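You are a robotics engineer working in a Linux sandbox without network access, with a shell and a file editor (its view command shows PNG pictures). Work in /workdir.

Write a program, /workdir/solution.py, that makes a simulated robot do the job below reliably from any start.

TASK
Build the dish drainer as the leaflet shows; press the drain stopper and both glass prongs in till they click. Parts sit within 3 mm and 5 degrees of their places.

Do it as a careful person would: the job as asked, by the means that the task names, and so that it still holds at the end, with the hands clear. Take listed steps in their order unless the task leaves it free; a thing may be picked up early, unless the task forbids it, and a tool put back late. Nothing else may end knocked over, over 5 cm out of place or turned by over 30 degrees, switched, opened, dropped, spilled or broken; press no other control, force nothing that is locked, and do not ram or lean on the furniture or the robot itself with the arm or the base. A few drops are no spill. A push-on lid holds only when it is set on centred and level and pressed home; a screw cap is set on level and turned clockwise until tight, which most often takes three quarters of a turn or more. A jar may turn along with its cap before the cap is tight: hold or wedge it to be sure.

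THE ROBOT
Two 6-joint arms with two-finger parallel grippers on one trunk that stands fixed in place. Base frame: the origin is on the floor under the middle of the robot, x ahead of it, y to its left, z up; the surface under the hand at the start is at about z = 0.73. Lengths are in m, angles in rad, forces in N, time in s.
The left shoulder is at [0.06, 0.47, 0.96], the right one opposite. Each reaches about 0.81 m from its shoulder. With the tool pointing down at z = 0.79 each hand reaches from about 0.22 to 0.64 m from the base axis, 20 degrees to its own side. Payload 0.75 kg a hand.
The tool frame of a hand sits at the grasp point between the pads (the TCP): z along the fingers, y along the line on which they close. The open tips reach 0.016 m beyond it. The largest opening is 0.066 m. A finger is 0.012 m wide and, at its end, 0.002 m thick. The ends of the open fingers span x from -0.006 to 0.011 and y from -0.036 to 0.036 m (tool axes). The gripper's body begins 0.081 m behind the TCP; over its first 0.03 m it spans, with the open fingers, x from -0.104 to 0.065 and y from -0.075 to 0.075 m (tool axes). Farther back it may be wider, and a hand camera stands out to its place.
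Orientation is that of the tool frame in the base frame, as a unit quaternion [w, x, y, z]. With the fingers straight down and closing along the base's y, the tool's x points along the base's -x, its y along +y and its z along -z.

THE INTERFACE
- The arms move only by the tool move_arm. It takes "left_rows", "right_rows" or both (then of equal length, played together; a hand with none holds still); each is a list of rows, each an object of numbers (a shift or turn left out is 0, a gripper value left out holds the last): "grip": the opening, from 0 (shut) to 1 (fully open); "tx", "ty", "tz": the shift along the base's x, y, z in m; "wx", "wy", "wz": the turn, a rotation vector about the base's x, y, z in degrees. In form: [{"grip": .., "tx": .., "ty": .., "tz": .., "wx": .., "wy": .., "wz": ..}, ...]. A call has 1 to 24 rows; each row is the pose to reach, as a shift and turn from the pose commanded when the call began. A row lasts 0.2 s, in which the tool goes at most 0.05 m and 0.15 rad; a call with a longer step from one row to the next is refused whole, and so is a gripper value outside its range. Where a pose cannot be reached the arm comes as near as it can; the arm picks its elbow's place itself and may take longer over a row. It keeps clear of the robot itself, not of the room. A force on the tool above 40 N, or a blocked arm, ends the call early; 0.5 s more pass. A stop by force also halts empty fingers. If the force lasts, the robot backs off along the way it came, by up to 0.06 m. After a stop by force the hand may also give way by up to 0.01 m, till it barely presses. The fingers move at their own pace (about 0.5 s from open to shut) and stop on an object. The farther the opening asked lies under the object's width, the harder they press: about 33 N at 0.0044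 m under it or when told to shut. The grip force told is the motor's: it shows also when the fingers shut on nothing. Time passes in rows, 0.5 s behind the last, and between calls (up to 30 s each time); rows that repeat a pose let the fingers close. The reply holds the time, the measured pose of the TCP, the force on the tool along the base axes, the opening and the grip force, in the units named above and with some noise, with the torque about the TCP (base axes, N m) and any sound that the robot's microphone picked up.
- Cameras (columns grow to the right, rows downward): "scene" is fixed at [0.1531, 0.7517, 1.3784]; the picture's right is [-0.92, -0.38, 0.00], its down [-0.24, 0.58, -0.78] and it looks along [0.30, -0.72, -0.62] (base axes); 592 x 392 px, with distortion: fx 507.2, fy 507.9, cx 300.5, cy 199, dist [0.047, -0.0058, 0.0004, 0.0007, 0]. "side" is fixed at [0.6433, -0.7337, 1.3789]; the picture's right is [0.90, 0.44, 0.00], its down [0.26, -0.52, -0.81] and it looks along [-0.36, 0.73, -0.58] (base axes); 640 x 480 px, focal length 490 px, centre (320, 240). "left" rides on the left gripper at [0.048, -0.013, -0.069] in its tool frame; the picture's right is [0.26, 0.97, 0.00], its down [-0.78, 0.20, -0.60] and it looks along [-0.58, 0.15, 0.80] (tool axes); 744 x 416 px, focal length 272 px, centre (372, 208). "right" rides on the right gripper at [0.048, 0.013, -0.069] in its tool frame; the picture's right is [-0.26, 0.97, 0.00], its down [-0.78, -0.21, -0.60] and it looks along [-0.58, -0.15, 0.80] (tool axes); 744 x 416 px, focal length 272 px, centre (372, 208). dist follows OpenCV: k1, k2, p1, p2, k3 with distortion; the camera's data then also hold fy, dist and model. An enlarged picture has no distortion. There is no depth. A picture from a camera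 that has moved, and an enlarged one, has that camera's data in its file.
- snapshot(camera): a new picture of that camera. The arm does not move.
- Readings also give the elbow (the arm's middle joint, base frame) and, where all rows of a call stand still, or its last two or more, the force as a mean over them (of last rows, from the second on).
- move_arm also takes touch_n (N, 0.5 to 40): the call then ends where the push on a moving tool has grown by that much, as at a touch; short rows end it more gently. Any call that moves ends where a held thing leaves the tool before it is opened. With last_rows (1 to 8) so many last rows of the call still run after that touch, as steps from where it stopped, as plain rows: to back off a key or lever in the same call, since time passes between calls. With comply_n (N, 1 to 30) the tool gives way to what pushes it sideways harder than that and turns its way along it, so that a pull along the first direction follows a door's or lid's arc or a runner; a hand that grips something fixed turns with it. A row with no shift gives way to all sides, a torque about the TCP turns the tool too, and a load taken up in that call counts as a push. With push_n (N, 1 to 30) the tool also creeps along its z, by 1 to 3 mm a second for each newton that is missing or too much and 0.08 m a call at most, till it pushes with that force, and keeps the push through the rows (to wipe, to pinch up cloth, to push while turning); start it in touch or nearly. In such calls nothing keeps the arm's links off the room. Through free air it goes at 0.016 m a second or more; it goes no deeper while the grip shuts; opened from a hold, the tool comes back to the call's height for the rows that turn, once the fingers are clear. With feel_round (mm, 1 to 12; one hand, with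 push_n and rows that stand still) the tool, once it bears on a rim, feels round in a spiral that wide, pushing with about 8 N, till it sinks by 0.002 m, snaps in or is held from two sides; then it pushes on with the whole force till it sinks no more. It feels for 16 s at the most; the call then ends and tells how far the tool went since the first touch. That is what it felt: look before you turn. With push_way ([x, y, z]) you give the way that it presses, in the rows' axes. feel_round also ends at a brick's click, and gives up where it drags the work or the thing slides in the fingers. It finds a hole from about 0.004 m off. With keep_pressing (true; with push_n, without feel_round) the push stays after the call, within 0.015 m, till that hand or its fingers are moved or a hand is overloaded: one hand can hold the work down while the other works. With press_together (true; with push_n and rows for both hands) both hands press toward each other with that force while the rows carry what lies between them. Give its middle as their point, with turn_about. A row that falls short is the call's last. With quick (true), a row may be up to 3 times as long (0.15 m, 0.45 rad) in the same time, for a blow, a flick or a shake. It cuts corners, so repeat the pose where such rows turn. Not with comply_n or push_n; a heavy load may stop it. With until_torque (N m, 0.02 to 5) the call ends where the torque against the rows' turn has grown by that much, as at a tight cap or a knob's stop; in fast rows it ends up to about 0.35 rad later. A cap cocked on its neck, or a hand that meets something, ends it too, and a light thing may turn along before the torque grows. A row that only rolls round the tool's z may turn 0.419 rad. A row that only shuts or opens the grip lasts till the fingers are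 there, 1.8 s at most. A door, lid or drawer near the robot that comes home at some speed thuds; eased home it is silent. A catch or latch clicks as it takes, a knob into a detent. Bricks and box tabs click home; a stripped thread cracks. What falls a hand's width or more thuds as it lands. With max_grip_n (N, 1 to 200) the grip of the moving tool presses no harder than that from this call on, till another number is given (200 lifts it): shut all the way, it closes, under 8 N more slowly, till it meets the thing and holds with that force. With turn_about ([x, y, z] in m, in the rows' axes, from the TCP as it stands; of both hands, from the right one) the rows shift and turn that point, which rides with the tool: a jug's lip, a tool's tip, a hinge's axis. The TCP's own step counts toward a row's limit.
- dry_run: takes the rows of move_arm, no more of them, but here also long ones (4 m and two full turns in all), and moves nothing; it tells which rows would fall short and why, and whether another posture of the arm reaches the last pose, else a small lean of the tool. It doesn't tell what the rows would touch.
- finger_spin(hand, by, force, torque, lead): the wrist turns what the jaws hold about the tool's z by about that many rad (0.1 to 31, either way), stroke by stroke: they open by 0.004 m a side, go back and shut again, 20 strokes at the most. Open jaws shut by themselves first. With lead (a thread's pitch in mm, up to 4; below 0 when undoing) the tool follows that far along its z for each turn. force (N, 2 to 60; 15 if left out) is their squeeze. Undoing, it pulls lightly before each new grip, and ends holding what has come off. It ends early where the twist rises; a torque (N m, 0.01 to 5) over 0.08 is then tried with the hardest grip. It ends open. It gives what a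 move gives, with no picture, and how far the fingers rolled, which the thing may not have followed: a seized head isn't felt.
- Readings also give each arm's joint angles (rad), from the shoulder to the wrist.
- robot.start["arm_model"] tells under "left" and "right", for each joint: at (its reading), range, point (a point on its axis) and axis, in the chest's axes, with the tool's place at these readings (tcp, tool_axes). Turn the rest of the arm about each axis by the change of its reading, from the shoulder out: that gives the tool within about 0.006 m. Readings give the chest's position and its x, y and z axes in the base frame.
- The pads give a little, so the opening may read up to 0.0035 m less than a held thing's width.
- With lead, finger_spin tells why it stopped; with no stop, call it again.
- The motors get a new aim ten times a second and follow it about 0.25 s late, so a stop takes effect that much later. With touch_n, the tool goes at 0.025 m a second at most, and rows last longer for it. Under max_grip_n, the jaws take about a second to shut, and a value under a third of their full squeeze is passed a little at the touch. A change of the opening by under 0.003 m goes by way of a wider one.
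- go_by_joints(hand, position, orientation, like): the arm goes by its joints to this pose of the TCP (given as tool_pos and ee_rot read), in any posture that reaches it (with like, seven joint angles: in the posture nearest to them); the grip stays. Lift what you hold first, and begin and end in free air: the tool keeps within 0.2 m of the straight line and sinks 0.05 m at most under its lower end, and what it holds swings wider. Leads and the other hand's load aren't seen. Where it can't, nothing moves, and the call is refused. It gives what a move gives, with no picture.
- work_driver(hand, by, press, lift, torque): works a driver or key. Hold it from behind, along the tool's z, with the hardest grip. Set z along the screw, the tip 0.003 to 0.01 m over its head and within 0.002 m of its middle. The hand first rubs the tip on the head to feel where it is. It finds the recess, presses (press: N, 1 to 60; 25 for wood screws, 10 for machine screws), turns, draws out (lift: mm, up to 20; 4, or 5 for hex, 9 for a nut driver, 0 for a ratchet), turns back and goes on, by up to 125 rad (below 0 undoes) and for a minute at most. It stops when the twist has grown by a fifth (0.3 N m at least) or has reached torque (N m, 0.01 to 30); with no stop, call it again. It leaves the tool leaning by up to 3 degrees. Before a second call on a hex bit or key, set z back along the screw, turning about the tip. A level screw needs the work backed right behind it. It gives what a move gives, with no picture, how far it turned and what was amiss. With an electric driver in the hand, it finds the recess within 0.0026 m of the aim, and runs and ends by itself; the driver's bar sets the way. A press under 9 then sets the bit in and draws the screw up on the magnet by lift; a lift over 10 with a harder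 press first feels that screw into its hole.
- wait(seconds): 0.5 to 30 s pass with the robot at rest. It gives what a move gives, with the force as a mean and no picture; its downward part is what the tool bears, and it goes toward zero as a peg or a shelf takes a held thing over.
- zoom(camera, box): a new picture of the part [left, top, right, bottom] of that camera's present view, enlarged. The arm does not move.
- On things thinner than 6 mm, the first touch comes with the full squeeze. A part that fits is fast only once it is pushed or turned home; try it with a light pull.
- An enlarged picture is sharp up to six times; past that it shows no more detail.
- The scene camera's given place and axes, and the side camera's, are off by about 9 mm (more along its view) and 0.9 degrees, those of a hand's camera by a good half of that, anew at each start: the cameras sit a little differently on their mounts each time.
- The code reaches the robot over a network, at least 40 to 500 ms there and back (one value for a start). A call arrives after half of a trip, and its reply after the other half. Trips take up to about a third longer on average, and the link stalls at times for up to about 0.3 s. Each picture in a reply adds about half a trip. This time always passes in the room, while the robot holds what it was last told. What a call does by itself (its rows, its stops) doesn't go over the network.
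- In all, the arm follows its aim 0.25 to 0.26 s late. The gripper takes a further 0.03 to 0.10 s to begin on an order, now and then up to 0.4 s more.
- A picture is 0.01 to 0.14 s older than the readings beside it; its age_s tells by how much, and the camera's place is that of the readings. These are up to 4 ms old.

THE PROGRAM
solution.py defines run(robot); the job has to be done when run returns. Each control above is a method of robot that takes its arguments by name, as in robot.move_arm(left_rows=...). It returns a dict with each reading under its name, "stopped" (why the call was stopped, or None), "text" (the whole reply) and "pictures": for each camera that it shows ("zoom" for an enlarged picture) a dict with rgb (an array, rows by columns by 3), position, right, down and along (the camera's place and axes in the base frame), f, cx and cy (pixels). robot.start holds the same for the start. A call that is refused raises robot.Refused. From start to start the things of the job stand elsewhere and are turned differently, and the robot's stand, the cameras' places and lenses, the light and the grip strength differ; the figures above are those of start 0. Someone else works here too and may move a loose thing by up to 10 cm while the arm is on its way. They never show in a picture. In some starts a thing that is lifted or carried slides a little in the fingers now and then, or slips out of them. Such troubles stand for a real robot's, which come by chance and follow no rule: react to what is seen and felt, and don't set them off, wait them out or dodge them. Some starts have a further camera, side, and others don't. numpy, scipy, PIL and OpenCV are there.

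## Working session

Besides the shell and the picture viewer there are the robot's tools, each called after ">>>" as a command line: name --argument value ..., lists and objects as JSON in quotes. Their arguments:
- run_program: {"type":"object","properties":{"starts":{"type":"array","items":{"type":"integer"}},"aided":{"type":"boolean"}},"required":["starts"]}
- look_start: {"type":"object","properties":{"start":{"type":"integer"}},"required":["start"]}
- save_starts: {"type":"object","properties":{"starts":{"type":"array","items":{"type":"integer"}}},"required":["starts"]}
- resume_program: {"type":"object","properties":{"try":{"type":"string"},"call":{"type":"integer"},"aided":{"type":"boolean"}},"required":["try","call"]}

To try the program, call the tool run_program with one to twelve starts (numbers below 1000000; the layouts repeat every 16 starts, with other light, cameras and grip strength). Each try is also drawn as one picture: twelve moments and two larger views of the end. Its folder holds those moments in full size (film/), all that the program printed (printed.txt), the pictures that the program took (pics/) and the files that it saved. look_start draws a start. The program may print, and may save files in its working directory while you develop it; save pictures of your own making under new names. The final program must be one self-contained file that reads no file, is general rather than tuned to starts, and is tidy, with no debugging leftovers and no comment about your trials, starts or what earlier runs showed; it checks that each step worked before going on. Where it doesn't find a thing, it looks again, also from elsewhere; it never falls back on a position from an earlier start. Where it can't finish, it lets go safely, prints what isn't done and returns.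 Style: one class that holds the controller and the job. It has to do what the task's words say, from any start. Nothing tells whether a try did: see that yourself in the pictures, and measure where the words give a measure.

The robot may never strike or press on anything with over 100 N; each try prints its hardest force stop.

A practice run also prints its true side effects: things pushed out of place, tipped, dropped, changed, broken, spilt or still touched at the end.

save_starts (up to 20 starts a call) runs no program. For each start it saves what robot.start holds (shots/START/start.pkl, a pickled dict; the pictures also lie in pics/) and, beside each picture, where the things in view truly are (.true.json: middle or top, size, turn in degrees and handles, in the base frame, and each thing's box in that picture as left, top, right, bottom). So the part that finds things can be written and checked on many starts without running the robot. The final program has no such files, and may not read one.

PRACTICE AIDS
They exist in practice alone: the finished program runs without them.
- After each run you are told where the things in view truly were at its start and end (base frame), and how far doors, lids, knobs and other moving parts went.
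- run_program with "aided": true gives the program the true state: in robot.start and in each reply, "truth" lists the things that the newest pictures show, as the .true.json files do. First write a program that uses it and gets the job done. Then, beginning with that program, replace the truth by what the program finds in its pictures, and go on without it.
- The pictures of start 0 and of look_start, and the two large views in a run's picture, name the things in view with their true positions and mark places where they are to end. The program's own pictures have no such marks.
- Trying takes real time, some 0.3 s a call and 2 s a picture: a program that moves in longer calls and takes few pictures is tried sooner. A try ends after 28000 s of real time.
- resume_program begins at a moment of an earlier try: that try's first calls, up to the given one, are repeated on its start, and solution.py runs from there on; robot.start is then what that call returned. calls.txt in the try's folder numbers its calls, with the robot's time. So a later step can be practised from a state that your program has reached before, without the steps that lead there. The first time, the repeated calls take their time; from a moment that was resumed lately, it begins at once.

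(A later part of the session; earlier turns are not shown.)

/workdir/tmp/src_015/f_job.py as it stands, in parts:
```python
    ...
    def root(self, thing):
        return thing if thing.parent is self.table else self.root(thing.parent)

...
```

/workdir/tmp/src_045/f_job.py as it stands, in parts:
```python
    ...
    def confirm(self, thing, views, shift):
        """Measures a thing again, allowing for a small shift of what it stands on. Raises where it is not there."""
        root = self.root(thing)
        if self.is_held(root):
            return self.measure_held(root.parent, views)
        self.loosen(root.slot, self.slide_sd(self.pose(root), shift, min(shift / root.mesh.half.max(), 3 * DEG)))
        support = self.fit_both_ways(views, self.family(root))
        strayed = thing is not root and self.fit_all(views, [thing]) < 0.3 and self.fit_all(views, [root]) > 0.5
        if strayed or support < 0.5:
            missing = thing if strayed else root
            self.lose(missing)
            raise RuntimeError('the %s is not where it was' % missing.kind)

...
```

```bash
cd /workdir && awk '$1>=450' runs/045_start456/log.txt | cut -c1-190 | head -130; ls runs/045_start456 runs/045_start456/film
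```

```text
450 718s find cup True [0.432 -0.152 0.757] -140 table err [-0.1 -0.1 0.0] tilt 89.3/90
450 718s PICK cup R50/43 real 1203
452 729s   confirm cup True [-1.1 1.2 -0.1][0.3 -0.0 0.6] cuh:0.65/172 cuh:0.65/172
454 732s   confirm cup True [0.3 -0.1 0.0][0.1 -0.3 -0.4] cuh:0.55/219 cuh:0.55/219
455 733s     steer [2.1 0.2 0.8][0.1 -0.4 -0.1] push None F [-1 -1 6]
457 736s     steer [-1.8 -1.1 -1.4][-0.0 0.3 -0.1] push None F [-7 -4 8]
459 738s   grip 0.0000 0.0023
461 741s   held  cuh:0.67/184 inhand [-0.1 0.4 -1.7][-0.2 0.0 0.3] err [0.8 -0.1 0.8] tilt 89.8/90
461 741s PLACE cup right [113 44 8]
465 763s   watch left True cam-target [-220 28 160]
467 763s   confirm base True [0.9 -1.3 0.0][-0.0 0.0 0.0] baf:0.79/302 hof:0.74/83 hof:0.73/168 hof:0.71/157 hof:0.65/133 hof:0.66/113 raf:0.79/229 raf:0.79/224 stf:0.80/191
467 763s   held [2.2 -2.8 136.9][-1.7 0.9 1.4] cuh:0.73/175 cuf:0.80/152 inhand [0.4 -0.5 0.3][0.2 0.1 -0.3] err [0.4 -0.6 0.9] tilt 2.1/2
469 767s     steer [-2.7 -1.3 28.3][-0.1 0.0 0.1] push None F [-6 -4 4]
470 769s     steer [-0.7 0.7 25.5][0.3 0.0 -0.1] push None F [-13 -8 4]
471 770s     steer [-0.3 0.8 25.5][0.3 0.0 -0.1] push None F [-11 -6 4]
473 770s   confirm base True [-0.1 0.0 -0.0][0.0 -0.0 0.0] bao:0.74/267 hoh:0.73/24 hoh:0.62/13 hoo:0.60/34 hoh:0.47/30 hoo:0.62/32 hoh:0.84/24 hoo:0.64/117 rao:0.83/76 rao:0.80/142
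473 770s   held [1.3 0.5 25.1][0.4 -0.1 0.2] cuh:0.75/167 cuo:0.74/182 inhand [-0.4 -0.2 0.4][-0.0 -0.2 -0.2] err [1.7 0.0 0.1] tilt 0.4/0
474 772s     steer [0.9 0.1 19.2][-0.1 0.3 -0.0] push None F [-12 -9 3]
475 773s     steer [1.2 -0.5 16.0][-0.0 -0.2 -0.2] push None F [3 2 4]
476 774s     steer [-1.0 -0.1 14.9][-0.0 0.1 -0.1] push None F [0 -1 3]
478 774s   confirm base True [0.4 -0.0 -0.1][0.0 -0.0 0.0] bao:0.74/259 hoh:0.57/24 hoo:0.44/27 hoh:0.60/13 hoo:0.64/123 hoh:0.80/49 rao:0.83/72 rao:0.83/141
478 774s   held [-1.1 0.1 14.9][-0.0 -0.1 -0.2] cuh:0.73/167 cuo:0.75/178 inhand [-0.2 -0.1 0.3][0.1 -0.1 0.1] err [1.3 -0.0 0.9] tilt 0.0/0
479 777s     steer [-1.3 -0.6 11.2][-0.2 -0.1 -0.1] push None F [-8 -5 4]
480 778s     steer [1.2 1.0 8.2][0.5 -0.6 -0.1] push 0.0 F [-0 -1 5]
481 779s     steer [0.9 0.2 5.9][0.3 -0.8 0.2] push 0.0 F [2 1 3]
482 780s     steer [1.7 -0.4 2.6][0.2 -0.9 -0.2] push 0.0 F [-4 -2 3]
483 781s     steer [1.1 0.5 1.0][0.6 -0.9 0.2] push 0.0 F [-2 -1 4]
484 783s     steer [1.3 0.6 0.3][0.5 -0.7 -0.2] push 0.0 F [-11 -6 5]
486 785s   grip 0.0160 0.0163
489 787s   confirm base True [-0.0 0.1 0.0][-0.0 -0.0 -0.0] bao:0.73/259 bah:0.70/64 hoh:0.69/52 hoh:0.68/36 hoh:0.61/51 hoo:0.36/25 hoh:0.64/81 hoo:0.59/95 hoh:0.65/145 rao:0.83/54 rah:0.70
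489 787s END cup True cuo:0.76/184 cuh:0.80/193 [1.2 0.0] err [1.4 -0.9 0.0] tilt 0.2/0
489 787s PICK divider R15/0 real 1315
491 792s   confirm divider True [0.1 0.8 -0.1][0.0 -0.0 -0.1] dih:0.66/119 dih:0.79/101 dih:0.76/104
493 794s   confirm divider True [0.2 0.2 -0.0][-0.0 -0.0 0.2] dih:0.62/117 dih:0.79/161 dih:0.77/162
494 796s     steer [-1.3 -1.3 -0.6][0.1 0.1 -0.1] push None F [2 -1 6]
496 799s     steer [-0.7 -0.0 -0.1][-0.0 0.1 -0.0] push None F [0 -1 6]
498 801s   grip 0.0000 0.003
500 804s   held  dih:0.83/204 inhand [1.3 0.2 -0.1][-0.1 0.3 0.4] err [-0.9 0.7 -0.1] tilt 0.2/0
500 804s PLACE divider right [113 44 11]
503 818s   watch left True cam-target [-205 92 80]
505 818s   confirm base True [0.1 0.6 0.1][-0.0 0.0 -0.2] baf:0.80/139 bah:0.87/78 hof:0.64/59 hoh:0.32/21 hof:0.73/112 hoh:0.55/41 hof:0.79/186 hoh:0.57/97 hof:0.77/170 hoh:0.68/137 hof:0.7
505 818s   held [2.8 -3.3 135.0][-0.7 -0.4 0.1] dih:0.80/204 dif:0.87/211 inhand [-0.6 0.1 -0.4][-0.0 -0.4 -0.2] err [0.7 -0.4 -0.1] tilt 0.7/1
507 822s     steer [0.2 0.3 103.2][0.1 -0.1 -0.1] push None F [8 6 4]
508 823s     steer [0.3 0.6 102.4][0.3 0.0 -0.0] push None F [-1 1 4]
509 824s     steer [0.2 0.1 100.1][0.1 0.2 0.1] push None F [-2 -3 3]
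510 826s     steer [-0.4 -0.6 98.0][-0.1 0.2 0.1] push None F [2 1 5]
511 827s     steer [-0.4 -0.7 94.8][-0.4 -0.2 0.3] push None F [4 3 6]
513 827s   confirm base True [-0.0 -0.1 -0.0][0.0 -0.0 0.1] bao:0.90/41 bah:0.86/73 hoh:0.34/16 hoh:0.60/29 hoo:0.82/136 hoh:0.57/90 hoo:0.82/114 hoh:0.73/125 rah:0.75/158 rao:0.85/65 rah:0.
513 827s   held [-0.8 -0.6 94.1][-0.5 -0.1 0.3] dih:0.79/205 dio:0.84/280 inhand [-0.1 -0.0 0.6][-0.1 0.1 -0.2] err [0.7 -0.6 0.2] tilt 0.5/1
514 829s     steer [-0.9 -0.3 90.5][-0.3 0.0 0.0] push None F [5 4 4]
515 830s     steer [-0.4 -0.0 89.1][-0.1 0.1 -0.1] push None F [3 3 4]
517 830s   confirm base True [-0.1 0.0 0.0][0.0 -0.0 0.0] bao:0.90/41 bah:0.89/74 hoh:0.15/12 hoh:0.53/27 hoo:0.83/126 hoh:0.60/85 hoo:0.81/117 hoh:0.73/129 rah:0.75/157 rao:0.85/72 rah:0.74
517 830s   held [-0.2 0.6 89.5][-0.0 0.1 -0.0] dih:0.77/208 dio:0.82/279 inhand [-0.5 -0.1 -0.3][0.0 -0.1 -0.1] err [0.5 1.1 0.7] tilt 0.4/0
518 832s     steer [-0.7 -0.7 85.0][-0.0 0.2 -0.0] push None F [6 4 5]
519 834s     steer [0.0 0.1 83.5][0.2 0.1 -0.0] push 0.0 F [-0 -1 5]
520 835s     steer [-0.1 0.1 81.8][0.2 0.1 -0.0] push 0.0 F [4 3 6]
521 836s     steer [0.2 0.2 80.7][0.1 -0.0 -0.1] push 0.0 F [-1 -2 4]
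522 837s     steer [-0.2 0.4 79.5][0.2 0.1 -0.2] push 0.0 F [4 3 5]
523 838s     steer [-0.5 -0.3 78.2][-0.0 0.1 -0.2] push 0.0 F [4 3 5]
524 840s     steer [-0.3 -0.4 77.2][-0.0 0.1 -0.2] push 0.0 F [-1 -2 4]
525 841s     steer [-4.5 -4.4 63.9][-0.7 0.8 -0.1] push 4.0 F [-6 -5 1]
527 841s   confirm base True [0.2 0.1 0.0][-0.0 -0.0 0.1] bao:0.90/40 bah:0.86/77 hoo:0.85/51 hoh:0.38/30 hoo:0.83/115 hoh:0.62/84 rah:0.76/156 rao:0.85/74 rah:0.76/25 cuo:0.17/78 cuh:0.12/1
527 841s END cup False cuo:0.75/83 cuh:0.78/197 [0.9 2.5] err [0.3 -0.2 -0.6] tilt 3.1/3
528 844s   watch left True cam-target [-256 31 107]
530 846s   watch left True cam-target [-211 146 206]
532 849s   watch left True cam-target [-231 71 312]
533 849s   confirm base True [0.8 0.1 -0.1][-0.0 0.0 -0.0] baf:0.80/190 baf:0.82/174 baf:0.74/158 hof:0.74/105 hof:0.73/154 hof:0.72/160 hof:0.75/174 hof:0.76/163 hof:0.67/174 hof:0.69/189 h
533 849s END cup False cuf:0.79/154 cuf:0.78/162 cuf:0.79/139 [0.8 2.6] err [0.3 0.4 -0.5] tilt 3.3/4
533 849s FAILED the cup is out of its seat
534 852s   watch left True cam-target [-211 153 206]
536 854s   watch left True cam-target [-261 27 195]
538 857s   watch left True cam-target [-230 66 314]
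539 857s find cup True [0.443 -0.071 0.738] -87 base err [1.4 -1.2 -2.8] tilt 3.1/4
540 863s   watch left True cam-target [-257 39 110]
542 866s   watch left True cam-target [-212 147 207]
544 869s   watch left True cam-target [-229 70 311]
545 869s find cup True [0.442 -0.071 0.738] -88 base err [0.8 -0.9 -2.6] tilt 3.0/4
546 869s   held  dih:0.75/170 inhand [1.3 -2.0 0.9][1.2 0.4 0.2] err [0.9 -1.4 -0.6] tilt 1.3/1
546 869s PLACE divider right [0 0 10]
548 880s   watch left True cam-target [-121 285 121]
550 880s   confirm divider rack True [1.7 0.2 -0.0][-0.0 -0.0 -0.3] dif:0.73/209 dih:0.56/53
550 880s   held [-0.6 4.7 157.2][2.0 0.2 0.7] dih:0.84/202 dif:0.88/140 inhand [-1.7 1.7 -0.3][-1.0 -0.9 0.1] err [0.1 -0.0 -0.3] tilt 2.0/2
552 885s     steer [0.3 -0.1 49.4][-0.2 -0.1 -0.0] push None F [1 0 6]
553 886s     steer [0.2 0.6 46.5][-0.0 -0.1 -0.0] push None F [1 0 7]
554 887s     steer [-0.1 0.1 43.4][0.0 -0.2 0.0] push None F [2 1 6]
556 887s   confirm divider rack False [-0.7 -0.4 -0.1][-0.0 -0.0 0.0] dio:0.47/241 dih:0.55/111 dih:0.58/108 dio:0.45/242
559 892s   grip 0.0240 0.0241
561 897s   watch right True cam-target [-125 16 309]
563 902s   watch right True cam-target [15 129 297]
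564 902s   watch left True cam-target [-120 286 145]
565 902s find divider rack True [0.436 -0.387 0.729] 82 table 
566 909s   watch right True cam-target [-125 13 316]
568 915s   watch right True cam-target [15 129 296]
570 916s   watch left True cam-target [-119 279 126]
571 916s find divider True [0.437 -0.384 0.739] 82 divider rack err [-0.6 -0.3 0.3] tilt 0.5/0
572 923s   watch right True cam-target [-76 8 195]
574 928s   watch right True cam-target [46 64 180]
575 928s   watch left True cam-target [-122 277 127]
576 928s find divider True [0.437 -0.384 0.739] 82 divider rack err [-0.8 0.2 0.4] tilt 0.2/0
576 928s PICK cup R5/0 real 1584
579 941s   confirm cup True [0.2 0.1 -0.0][0.0 -0.0 -0.2] bah:0.69/72 hoh:0.78/30 hoh:0.61/75 hoh:0.59/103 hoh:0.67/104 rah:0.77/156 cuh:0.27/285 cuh:0.42/282 rah:0.80/156 hoh:0.69/103 hoh:0
581 943s   confirm cup True [0.0 -0.1 -0.0][0.0 -0.0 0.0] bah:0.64/31 hoh:0.61/81 hoh:0.61/106 rah:0.84/154 cuh:0.26/264 cuh:0.34/259 rah:0.84/151 hoh:0.63/107 hoh:0.59/81 bah:0.56/34 cuh:0.
583 946s   grip 0.0660 0.0659
584 948s FAILED the cup is not where it was
585 951s   watch right True cam-target [-113 -50 310]
587 955s   watch right True cam-target [21 -128 304]
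589 959s   watch left True cam-target [-208 154 189]
590 959s find cup True [0.434 -0.072 0.739] -87 base err [9.9 -0.4 -4.0] tilt 6.6/8
591 966s   watch right True cam-target [-72 -30 187]
593 971s   watch right True cam-target [64 -45 184]
595 974s   watch left True cam-target [-259 31 104]
596 974s find cup True [0.430 -0.070 0.740] -86 base err [9.6 0.7 -2.6] tilt 6.7/8
596 974s PICK cup R15/0 real 1649
602 998s   confirm cup True [6.3 2.2 -0.1][0.0 0.0 0.6] bah:0.69/199 hoh:0.75/76 hoh:0.72/91 hoh:0.74/99 hoh:0.77/90 hoh:0.59/123 rah:0.77/87 rah:0.74/231 sth:0.79/142 cuh:0.47/239 cuh:0.49/
604 1000s   confirm cup True [-0.1 -0.6 0.1][-0.0 -0.0 -0.0] bah:0.76/151 hoh:0.50/15 hoh:0.46/27 hoh:0.71/67 hoh:0.73/68 hoh:0.61/107 rah:0.72/80 rah:0.76/224 sth:0.57/154 cuh:0.42/296 cuh:
605 1003s     steer [0.3 1.7 0.8][0.3 -0.3 -0.1] push None F [1 2 5]
607 1005s     steer [-0.8 -0.3 -0.7][0.1 -0.1 -0.1] push None F [-2 -1 3]
609 1008s   grip 0.0000 0.0553
609 1008s PLACE cup right [338 -344 -0]
612 1024s   watch left True cam-target [-40 261 93]
614 1024s   held [7.6 -0.7 163.4][-0.1 0.8 0.0] cuh:0.35/291 cuf:0.75/173 cuf:0.75/173 cuh:0.56/287 inhand [-9.0 2.1 -1.6][-1.5 -1.2 -0.2] err [1.7 -0.0 1.3] tilt 0.8/1
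616 1029s     steer [0.1 0.3 20.1][0.3 -0.2 -0.1] push None F [3 2 6]
617 1030s     steer [-1.3 -0.5 16.1][0.1 0.2 -0.1] push None F [-2 -1 5]
618 1031s     steer [0.4 -0.4 13.6][0.0 -0.4 -0.0] push None F [1 1 5]
620 1031s   held [0.7 -1.5 12.9][-0.5 -0.5 0.2] cuh:0.61/285 cuo:0.80/144 inhand [-0.6 -0.2 0.0][0.1 -0.4 -0.0] err [0.9 -1.8 0.8] tilt 0.7/1
621 1033s     steer [0.9 -0.6 8.5][-0.1 -0.5 0.4] push None F [1 1 5]
622 1034s     steer [-1.1 -0.4 5.0][0.1 0.1 0.1] push None F [-1 1 4]
624 1034s   held [-1.3 -0.8 5.0][-0.1 0.2 0.1] cuh:0.61/288 cuo:0.76/144 inhand [0.1 -0.2 0.0][0.1 0.1 0.0] err [1.4 -1.4 -0.1] tilt 0.2/0
625 1036s     steer [-0.6 -0.3 1.9][-0.0 0.1 -0.2] push None F [0 -1 6]
626 1038s     steer [-0.3 0.4 0.3][0.1 0.1 -0.3] push 0.0 F [-2 -1 9]
runs/045_start456:
calls.txt
film
film.png
log.pkl
log.txt
pics
printed.txt
solution.py

runs/045_start456/film:
00_0s.png
01_50s.png
02_77s.png
03_122s.png
04_175s.png
05_261s.png
06_327s.png
07_453s.png
08_631s.png
09_821s.png
10_915s.png
11_1052s.png
```

```bash
cd /workdir && awk '$1>=626' runs/045_start456/log.txt | cut -c1-190 | head -30; cat runs/045_start456/printed.txt | tail -5; sed -n '518,530p' runs/045_start456/calls.txt | cut -c1-900; grep -n "def steer" -A62 src/d_move.py | cut -c1-170
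```

```text
626 1038s     steer [-0.3 0.4 0.3][0.1 0.1 -0.3] push 0.0 F [-2 -1 9]
627 1039s     steer [0.1 0.4 0.1][0.0 -0.0 0.2] push 0.0 F [2 -1 12]
629 1041s   grip 0.0660 0.066
Setback: test drop
Setback: test drop
Setback: the cup is out of its seat
Setback: the cup is not where it was
Not fitted: cup, divider, prong, prong
518 832.5 s move_arm
519 833.7 s move_arm
520 834.8 s move_arm
521 836.0 s move_arm
522 837.2 s move_arm
523 838.4 s move_arm
524 839.6 s move_arm
525 840.8 s move_arm
526 841.0 s zoom
527 841.5 s snapshot
528 843.7 s move_arm
529 843.9 s snapshot
530 846.4 s move_arm
77:    def steer(self, arm, goal, slack=0.8 * DEG, push=None):
78-        """A small, exact move. Shoulder and elbow stick, so they are not reversed for a slight tilt."""
79-        step = self.joints_to(arm, goal) - arm.q
80-        J = jacobian(arm.shoulder, arm.q, self.pose(arm.held or arm)[:3, 3])
81-        weights, wanted, free = np.array([1, 1, 0.3, 0.03, 0.03, 0.1]), J @ step, np.ones(6)
82-        for joint in (2, 1):
83-            if step[joint] * arm.lead[joint] <= 0:
84-                fewer = free * (np.arange(6) != joint)
85-                trial = np.linalg.lstsq(weights[:, None] * J * fewer, weights * wanted, rcond=1e-9)[0]
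86-                miss = J @ trial - wanted
87-                if norm(miss[3:]) < slack and abs(miss[2]) < 1.5 * MM:
88-                    step, free = trial, fewer
89-        self.follow(arm, [arm.q + step], 0.006, push=push)
90-
91-    def relax(self, arm):
92-        """Takes all load off the joints, so that the hand stays put when it lets go."""
93-        arm.lead = np.zeros(6)
94-        self.play(arm, np.linspace(arm.command, arm.q, 3)[1:], None)
95-
96-    def set_grip(self, arm, opening):
97-        """Works the fingers, once more if a stop may have halted them."""
98-        if self.play(arm, [arm.command], opening):
99-            self.play(arm, [arm.command], opening)
100-
101-    # ------------------------------------------------------------ keeping clear
102-
103-    def balls(self, arm, q):
104-        """Balls in the base frame that cover an arm's hand, its forearm and what it holds."""
105-        T, _, places = forward(arm.shoulder, q)
106-        hand = self.carried_balls(arm)
107-        return np.vstack([np.c_[carry(T, hand[:, :3]), hand[:, 3]],
108-                          np.c_[np.linspace(places[2], places[3], 7), np.full(7, 0.045)]])
109-
110-    def carried_balls(self, arm):
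111-        balls = hand_balls(arm.opening, arm.side)
112-        if arm.held:
113-            corners = carry(self.in_hand(arm), arm.held.mesh.corners)
114-            balls = np.vstack([balls, np.c_[corners, np.full(8, 3 * MM)]])
115-        return balls
116-
117-    def in_hand(self, arm):
118-        return inverse(self.pose(arm)) @ self.pose(arm.held)
119-
120-    def solids(self, thing):
121-        """Boxes that cover a thing."""
122-        return boxes_on(self.pose(thing), BOXES[thing.kind]) if thing.kind in BOXES else [self.box(thing)]
123-
124-    def obstacles(self, but=()):
125-        standing = [t for t in self.located() if not self.is_held(t) and not any(t is b for b in but)]
126-        return self.fixtures + [box for thing in standing for box in self.solids(thing)]
127-
128-    def trunk_for(self, arm, T):
129-        """The robot keeps its commands clear of its trunk: the box that this amounts to for a tool near T."""
130-        q = self.joints_to(arm, T)
131-        command = forward(arm.shoulder, q + FRICTION_LAG)[0]
132-        return self.tool_chain(arm, q)[0] @ inverse(command) @ TRUNK_BOX[0], TRUNK_BOX[1]
133-
134-    def crowding(self, poses, balls, boxes, margin):
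135-        """A cost for tool poses at which the hand's balls come near to boxes."""
136-        centres = carry(poses, balls[..., :3])
137-        room = np.min([box_distance(centres, box) for box in boxes], 0) - balls[..., 3]
138-        return tightness(room, margin).max(-1)
139-
```

```bash
cd /workdir && sed -n 118,420p src/f_job.py
```

```text
    # ------------------------------------------------------------ taking

    def grasp(self, arm, thing, tool, opening, width):
        """From just short of a tool pose given in a thing's axes, goes there by sight and shuts the fingers."""
        def short_of(distance):
            return self.pose(thing) @ tool @ frame((0, 0, -distance))

        def miss():
            return np.abs(carry(inverse(short_of(0)) @ self.pose(arm), [PAD])[0] - PAD)

        goal = short_of(0)
        try:
            self.confirm(thing, [self.snapshot(arm)], 3 * MM)
            self.line(arm, short_of(0.028), opening=opening)
            self.confirm(thing, [self.snapshot(arm)], MM)
            for distance in (0.022, 0.019, 0.017):
                self.steer(arm, short_of(distance))
                if miss()[1] < 0.2 * (opening - width):
                    break
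            thing.handled = True
            self.line(arm, short_of(0.007), 0.008)
            self.steer(arm, short_of(0))
            if miss().max() > 2.5 * MM:
                self.steer(arm, short_of(0))
            if miss().max() > 5 * MM:
                raise RuntimeError('the fingers do not get to the %s' % thing.kind)
            self.relax(arm)
            self.set_grip(arm, 0)
            # A grip that reads too wide on a held part has caught a finger of the other hand.
            if not -3.8 * MM < arm.opening - width < (0.3 if self.is_held(thing) else 4) * MM or arm.opening < MM:
                if not self.is_held(thing):
                    self.lose(thing)
                raise RuntimeError('the fingers missed the %s' % thing.kind)
        except RuntimeError:
            arm.failed.append(goal)
            self.withdraw(arm, max(opening, arm.opening))
            raise

    def withdraw(self, arm, opening):
        self.relax(arm)
        self.set_grip(arm, opening)
        self.line(arm, self.pose(arm) @ frame((0, 0, -0.05)), 0.01)

    def take(self, grip):
        """Grasps a part, which rides on that hand from then on."""
        arm, part, holds = grip.arm, grip.part, self.holds[grip.part.kind]
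        self.grasp(arm, part, grip.tool, holds.opening[grip.hold], holds.width[grip.hold])
        part.home = part.home or new_seat(part.kind, self.table, inverse(self.pose(self.table)) @ self.pose(part), 0)
        # The pads centre the part and more or less square it; it keeps its place and turn along them.
        pads = holds.tools[grip.hold] @ frame(PAD)
        offset = gap(frame(PAD), inverse(self.pose(arm)) @ self.pose(part) @ grip.spin @ pads)
        self.put(part, arm, moved(frame(PAD), offset * [1, 0, 1, 0.3, 1, 0.3]) @ inverse(pads), np.zeros(6))
        arm.held, arm.tool, self.other(arm).held = part, holds.tools[grip.hold], None
        roll, _, yaw = np.abs(offset[3:]) / DEG
        self.loosen_in_hand(arm, [1, 0.5, 1 + 0.1 * roll, 0.8 + 0.5 * roll, 1, 0.8 + 0.5 * yaw])

    def lift(self, arm):
        """Lifts the held part straight up, clear of what it stands in."""
        corners, boxes = carry(self.pose(arm.held), arm.held.mesh.corners), self.obstacles()[len(self.fixtures):]
        clear = [height for height in np.arange(0.05, 0.12, 0.01)
                 if all(box_distance(corners + [0, 0, height], box).min() > 8 * MM for box in boxes)]
        self.line(arm, raised(self.pose(arm), min(clear, default=0.12)), 0.007)

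    def pick(self, grip, seat):
        self.approach(grip.arm, self.pose(grip.part) @ grip.tool)
        self.take(grip)
        grip.part.tries = 0
        if not self.engaged(grip.part, seat):
            self.lift(grip.arm)

    def change_hands(self, grip, meeting):
        """Passes a part to the grip's hand, in mid-air at the pose meeting."""
        taker, giver = grip.arm, self.other(grip.arm)
        moves = [(giver, meeting @ inverse(self.in_hand(giver)), None),
                 (taker, meeting @ grip.tool @ STANDOFF, OPENING)]
        for arm, goal, opening in moves[::-1]:
            self.travel(arm, frame((0, 0.08 * arm.side, 0)) @ goal, opening)
        for arm, goal, _ in moves:
            self.line(arm, goal)
        self.measure_held(giver, [self.snapshot(giver)])
        opening = self.present_hold(giver).opening[0]
        self.take(grip)
        self.withdraw(giver, opening)
        for arm in (giver, taker):
            self.line(arm, frame((0, 0.08 * arm.side, 0)) @ self.pose(arm))

    def slide_base(self, slide):
        """Pinches the base's rim and draws the base over the table."""
        arm = slide.arm
        if self.other(arm).held:
            self.park(self.other(arm))
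        self.approach(arm, *(frame(stop) @ self.pose(self.base) @ slide.tool for stop in [(0, 0, 0), *slide.stops]))
        self.grasp(arm, self.base, slide.tool, self.RIM_OPENING, 3 * MM)
        start = self.pose(arm)
        with suppress(RuntimeError):
            for stop in slide.stops:
                self.line(arm, frame(stop) @ start, 0.008, push=0)
        self.base.rel = frame((self.pose(arm) - start)[:3, 3] * [1, 1, 0]) @ self.base.rel
        self.withdraw(arm, self.RIM_OPENING)
        self.line(arm, self.pose(arm) @ frame((0, 0, -0.07)), opening=OPENING)
        self.confirm(self.base, [self.snapshot(arm)], 8 * MM)

    # ------------------------------------------------------------ fitting

    def tool_over(self, plan, height):
        """The tool pose that has the held part so high over its seat."""
        return raised(self.seat_pose(plan.seat), height) @ plan.spin @ inverse(self.in_hand(plan.arm))

    def sights(self, seat, *heights):
        """The corners of a seat's part at some heights over it."""
        return np.vstack([carry(raised(self.seat_pose(seat), h), self.meshes[seat.kind].corners) for h in heights])

    def post_watcher(self, plan, unlike=()):
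        feet = self.sights(plan.seat, plan.seat.depth + 4 * MM)[::2]
        way = [self.joints_to(plan.arm, self.tool_over(plan, h)) for h in (0, plan.seat.depth, plan.seat.depth + 0.06)]
        self.watch(self.other(plan.arm), feet, 0.2, 25, way, unlike)

    def inspect(self, plan, first=False):
        """Measures the held part against its seat with both cameras."""
        seat, watcher = plan.seat, self.other(plan.arm)
        points = self.sights(seat, self.offset(plan.part, seat)[1], max(seat.depth - 0.03, 0))
        points = np.vstack([points + 0.012, points - 0.012])
        views = [self.snapshot(watcher) if first else self.close_up(watcher, points), self.snapshot(plan.arm)]
        if seat.parent is not self.table:
            self.confirm(seat.parent, views, 3 * MM if first else 0.5 * MM)
        if seat.kind == 'divider' and seat.parent is self.base and self.fit_all(views, self.fitted('cup')) < 0.4:
            self.verify(*self.fitted('cup'), views)
            raise RuntimeError('the cup has shifted')
        self.measure_held(plan.arm, views[::-1])
        if self.plan_for(plan.arm, seat).cost > self.HOPELESS:
            raise RuntimeError('the %s cannot be set down as it is held' % seat.kind)

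    def lower(self, plan, height):
        """Comes down over the seat in steps that keep the joints turning one way, correcting as it goes."""
        for _ in range(5):
            aside, now = self.offset(plan.part, plan.seat)
            if now < height + 1.5 * MM and (aside < MM or now < height - 0.5 * MM):
                break
            step = np.clip(0.6 * (now - height), 3 * MM, 0.02)
            self.steer(plan.arm, self.tool_over(plan, min(max(now - step, height), now - MM)),
                       0.4 * DEG if now > plan.seat.depth + 8 * MM else DEG)

    def sink(self, plan):
        """Pushes the part down its seat, harder where it sticks. Tells whether it got home."""
        part, seat, push = plan.part, plan.seat, 0.0
        clicks = seat.kind in ROUND and seat.parent is self.base
        most_at_mouth, most_inside = (6, 24) if clicks else (2, 12)
        seen_down = self.offset(part, seat)[1] < 1.5 * MM
        # A divider that misses its slot swings in the fingers instead of stopping the hand, so it must be seen in.
        in_doubt = seat.kind == 'divider'
        for _ in range(40):
            aside, height = self.offset(part, seat)
            if in_doubt and height < seat.depth - (7 * MM if aside < 2.5 * MM else 0.02):
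                self.inspect(plan)
                if not self.entered(part, seat):
                    break
                in_doubt = False
                continue
            if aside > 4.5 * MM and self.foot_heights(part, seat).min() > seat.depth - 4 * MM:
                break
            step = 3.5 * MM if in_doubt or height > seat.depth - 3 * MM else np.clip(height / 3, 4 * MM, 0.012)
            self.steer(plan.arm, self.tool_over(plan, max(height - step, -2 * MM)), push=push)
            now = self.offset(part, seat)[1]
            if clicks and ('click' in self.heard or 'snap' in self.heard):
                return True
            if height - now > MM:
                push /= 2
                continue
            if now < 2 * MM and (not clicks or seen_down and push >= 12):
                return True
            inside = now < seat.depth - (5 * MM if in_doubt else 2 * MM)
            push += 4 if inside else 2
            if push > (most_inside if inside else most_at_mouth):
                break
        return False

    def place(self, plan):
        """Sets the held part into its seat, watched from another side at each attempt. Tells whether it got home."""
        arm, part, seat = plan.arm, plan.part, plan.seat
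        self.heard, away, posts = '', not self.engaged(part, seat), []
        if away:
            self.travel(arm, self.tool_over(plan, seat.depth + 0.03), descend=False)
        for attempt in range(4):
            self.post_watcher(plan, posts)
            posts.append(self.pose(self.other(arm)))
            self.inspect(plan, first=True)
            if away and not attempt:
                self.line(arm, self.tool_over(plan, seat.depth + 0.03))
            elif not self.entered(part, seat):
                self.line(arm, raised(self.pose(arm), seat.depth + 0.022 - self.offset(part, seat)[1]), 0.007)
            for height in (0.014, 0.006):
                self.lower(plan, seat.depth + height)
                self.inspect(plan)
            self.lower(plan, seat.depth + 0.002)
            if self.sink(plan):
                return True
            self.relax(arm)
        self.inspect(plan)
        return False

    def lean(self, hoop):
        """How far the top of a fitted hoop is out of the upright plane of its seat."""
        return abs(carry(inverse(self.seat_pose(hoop.seat)) @ self.pose(hoop), [HOOP_TOP])[0, 0])

    def wiggle(self, arm, seat):
        """Twists a gripped hoop to and fro. The rails shift on their pegs, and their holes' walls right all hoops."""
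        axis = self.seat_pose(seat)
        start = inverse(axis) @ self.pose(arm)
        start[0, 3] -= carry(start, [PAD])[0, 0]
        for angle in (-3.5, 3.5):
            self.line(arm, axis @ flat(yaw=angle * DEG) @ start, 0.005, push=0)
        self.steer(arm, axis @ flat(yaw=3 * DEG) @ start, push=0)

    def let_go(self, arm, bearer):
        opening = self.present_hold(arm).opening[0]
        self.hand_over(arm.held, bearer, [0.7 * MM] * 3 + [DEG] * 3)
        arm.held = None
        self.withdraw(arm, opening)

    def install(self, plan):
        arm, part, seat = plan.arm, plan.part, plan.seat
        home = self.place(plan)
        if not home:
            arm.failed.append(self.tool_over(plan, 0))
        elif part.kind == 'hoop':
            self.wiggle(arm, seat)
            self.loosen(part.slot, [0, 0, 0, 0, 0, 2 * DEG])
        # A part that sticks half way is let go, as pulling it out would take other parts along.
        if home or self.entered(part, seat):
            self.let_go(arm, self.base)
            views = [self.close_up(self.other(arm), self.sights(seat, -0.02, 0.02)), self.snapshot(arm)]
            self.confirm(self.base, views, MM)
            if not self.shows(part, views):
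                self.lose(part)
            elif self.sits(part, seat) and (home or part.kind not in ROUND):
                seat.fills += 1
                return self.settle(part, seat)
        else:
            self.lift(arm)
        raise RuntimeError('the %s is not home' % part.kind)

    def shows(self, part, views):
        """Measures a part on its own and tells whether it is there."""
        self.loosen(part.slot, [MM] * 3 + [DEG] * 3)
        return self.fit_all(views, [part]) > 0.3

    def sits(self, part, seat):
        aside, height = self.offset(part, seat)
        return aside < 5 * MM and height < 3 * MM and self.foot_heights(part, seat).max() < 5 * MM

    def verify(self, part, views):
        """Makes sure that a fitted part is in its seat, from close by if the views leave doubt. Raises if not."""
        if self.shows(part, views) and self.sits(part, part.seat):
            return
        views = self.look_round(self.box(part)[0][:3, 3], 0.2, 10)
        if not self.clearest(views, part):
            raise RuntimeError('the %s is hidden from view' % part.kind)
        self.confirm(self.base, views, MM)
        if not (self.shows(part, views) and self.sits(part, part.seat)):
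            self.lose(part)
            raise RuntimeError('the %s is out of its seat' % part.kind)

    def settle(self, part, seat):
        """Records that a part sits in a seat."""
        wobble = 1.5 if seat.kind in ROUND + ('divider',) else 0.2
        self.put(part, self.base, seat.rel, np.r_[[0.4 * MM] * 3, wobble * DEG, wobble * DEG, 0.5 * DEG])
        part.seat, seat.part = seat, part

    def deliver(self, arm, seat):
        """Sets the held part into a seat, or passes it to the other hand if that comes cheaper."""
        plan, holds, taker = self.plan_for(arm, seat), self.holds[seat.kind], self.other(arm)
        costs, spins, meetings = (table[0] for table in self.pass_costs(arm, self.present_hold(arm), seat.kind))
        spins = holds.spins[spins]
        tools = spins @ holds.tools
        costs = costs + self.costs_ahead(seat)[int(taker is self.arms[1])] + self.mistrust(taker, meetings @ tools)
        plan.part.tries += 1
        if plan.part.tries > 5 or min(plan.cost, costs.min() - 5) > self.HOPELESS:
            self.put_back(arm)
        elif plan.cost > self.HOPELESS or (plan.cost > costs.min() and not self.engaged(plan.part, seat)):
            if self.engaged(plan.part, seat):
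                self.lift(arm)
            k = costs.argmin()
            self.change_hands(Record(arm=taker, part=plan.part, hold=k, spin=spins[k], tool=tools[k]), meetings[k])
        elif seat is plan.part.home:
            self.put_back(arm)
        else:
            self.install(plan)

    def put_back(self, arm):
        """Sets the held part down where it came from, by sight if that can be done. One that is in a seat stays."""
        part, home = arm.held, arm.held.home
        for seat in self.waiting():
            if seat.kind == part.kind and self.entered(part, seat):
                return self.let_go(arm, self.base)
        plan = self.plan_for(arm, home)
        try:
            self.place(plan)
        except RuntimeError:
            if not arm.held:
                raise
            with suppress(RuntimeError):
                self.line(arm, raised(self.seat_pose(home), home.depth + 3 * MM) @ plan.spin @ arm.tool, 0.007)
        if arm.held:
```

```bash
cd /workdir && python3 - <<'E'
p='src/f_job.py'
s=open(p).read()
old="""        if strayed or support < 0.5:
"""
new="""        # The white cup shows less well where it has fallen over on the pale table.
        if strayed or support < (0.43 if root.kind == 'cup' and root.handled else 0.5):
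"""
assert s.count(old)==1
open(p,'w').write(s.replace(old,new))
E
./mk.sh final; python3 dev/chk.py; cp solution.py tmp/sol_046.py; rm -rf tmp/src_046; cp -r src tmp/src_046; wc -l solution.py; grep -nE "open\(|pickle|TEST|truth|imwrite" solution.py; tail -5 solution.py
```

```text
lines 2171 long []
2171 solution.py
            print('All parts went in, but the finished drainer could not be checked.')


def run(robot):
    DrainerBuilder(robot).build()
```

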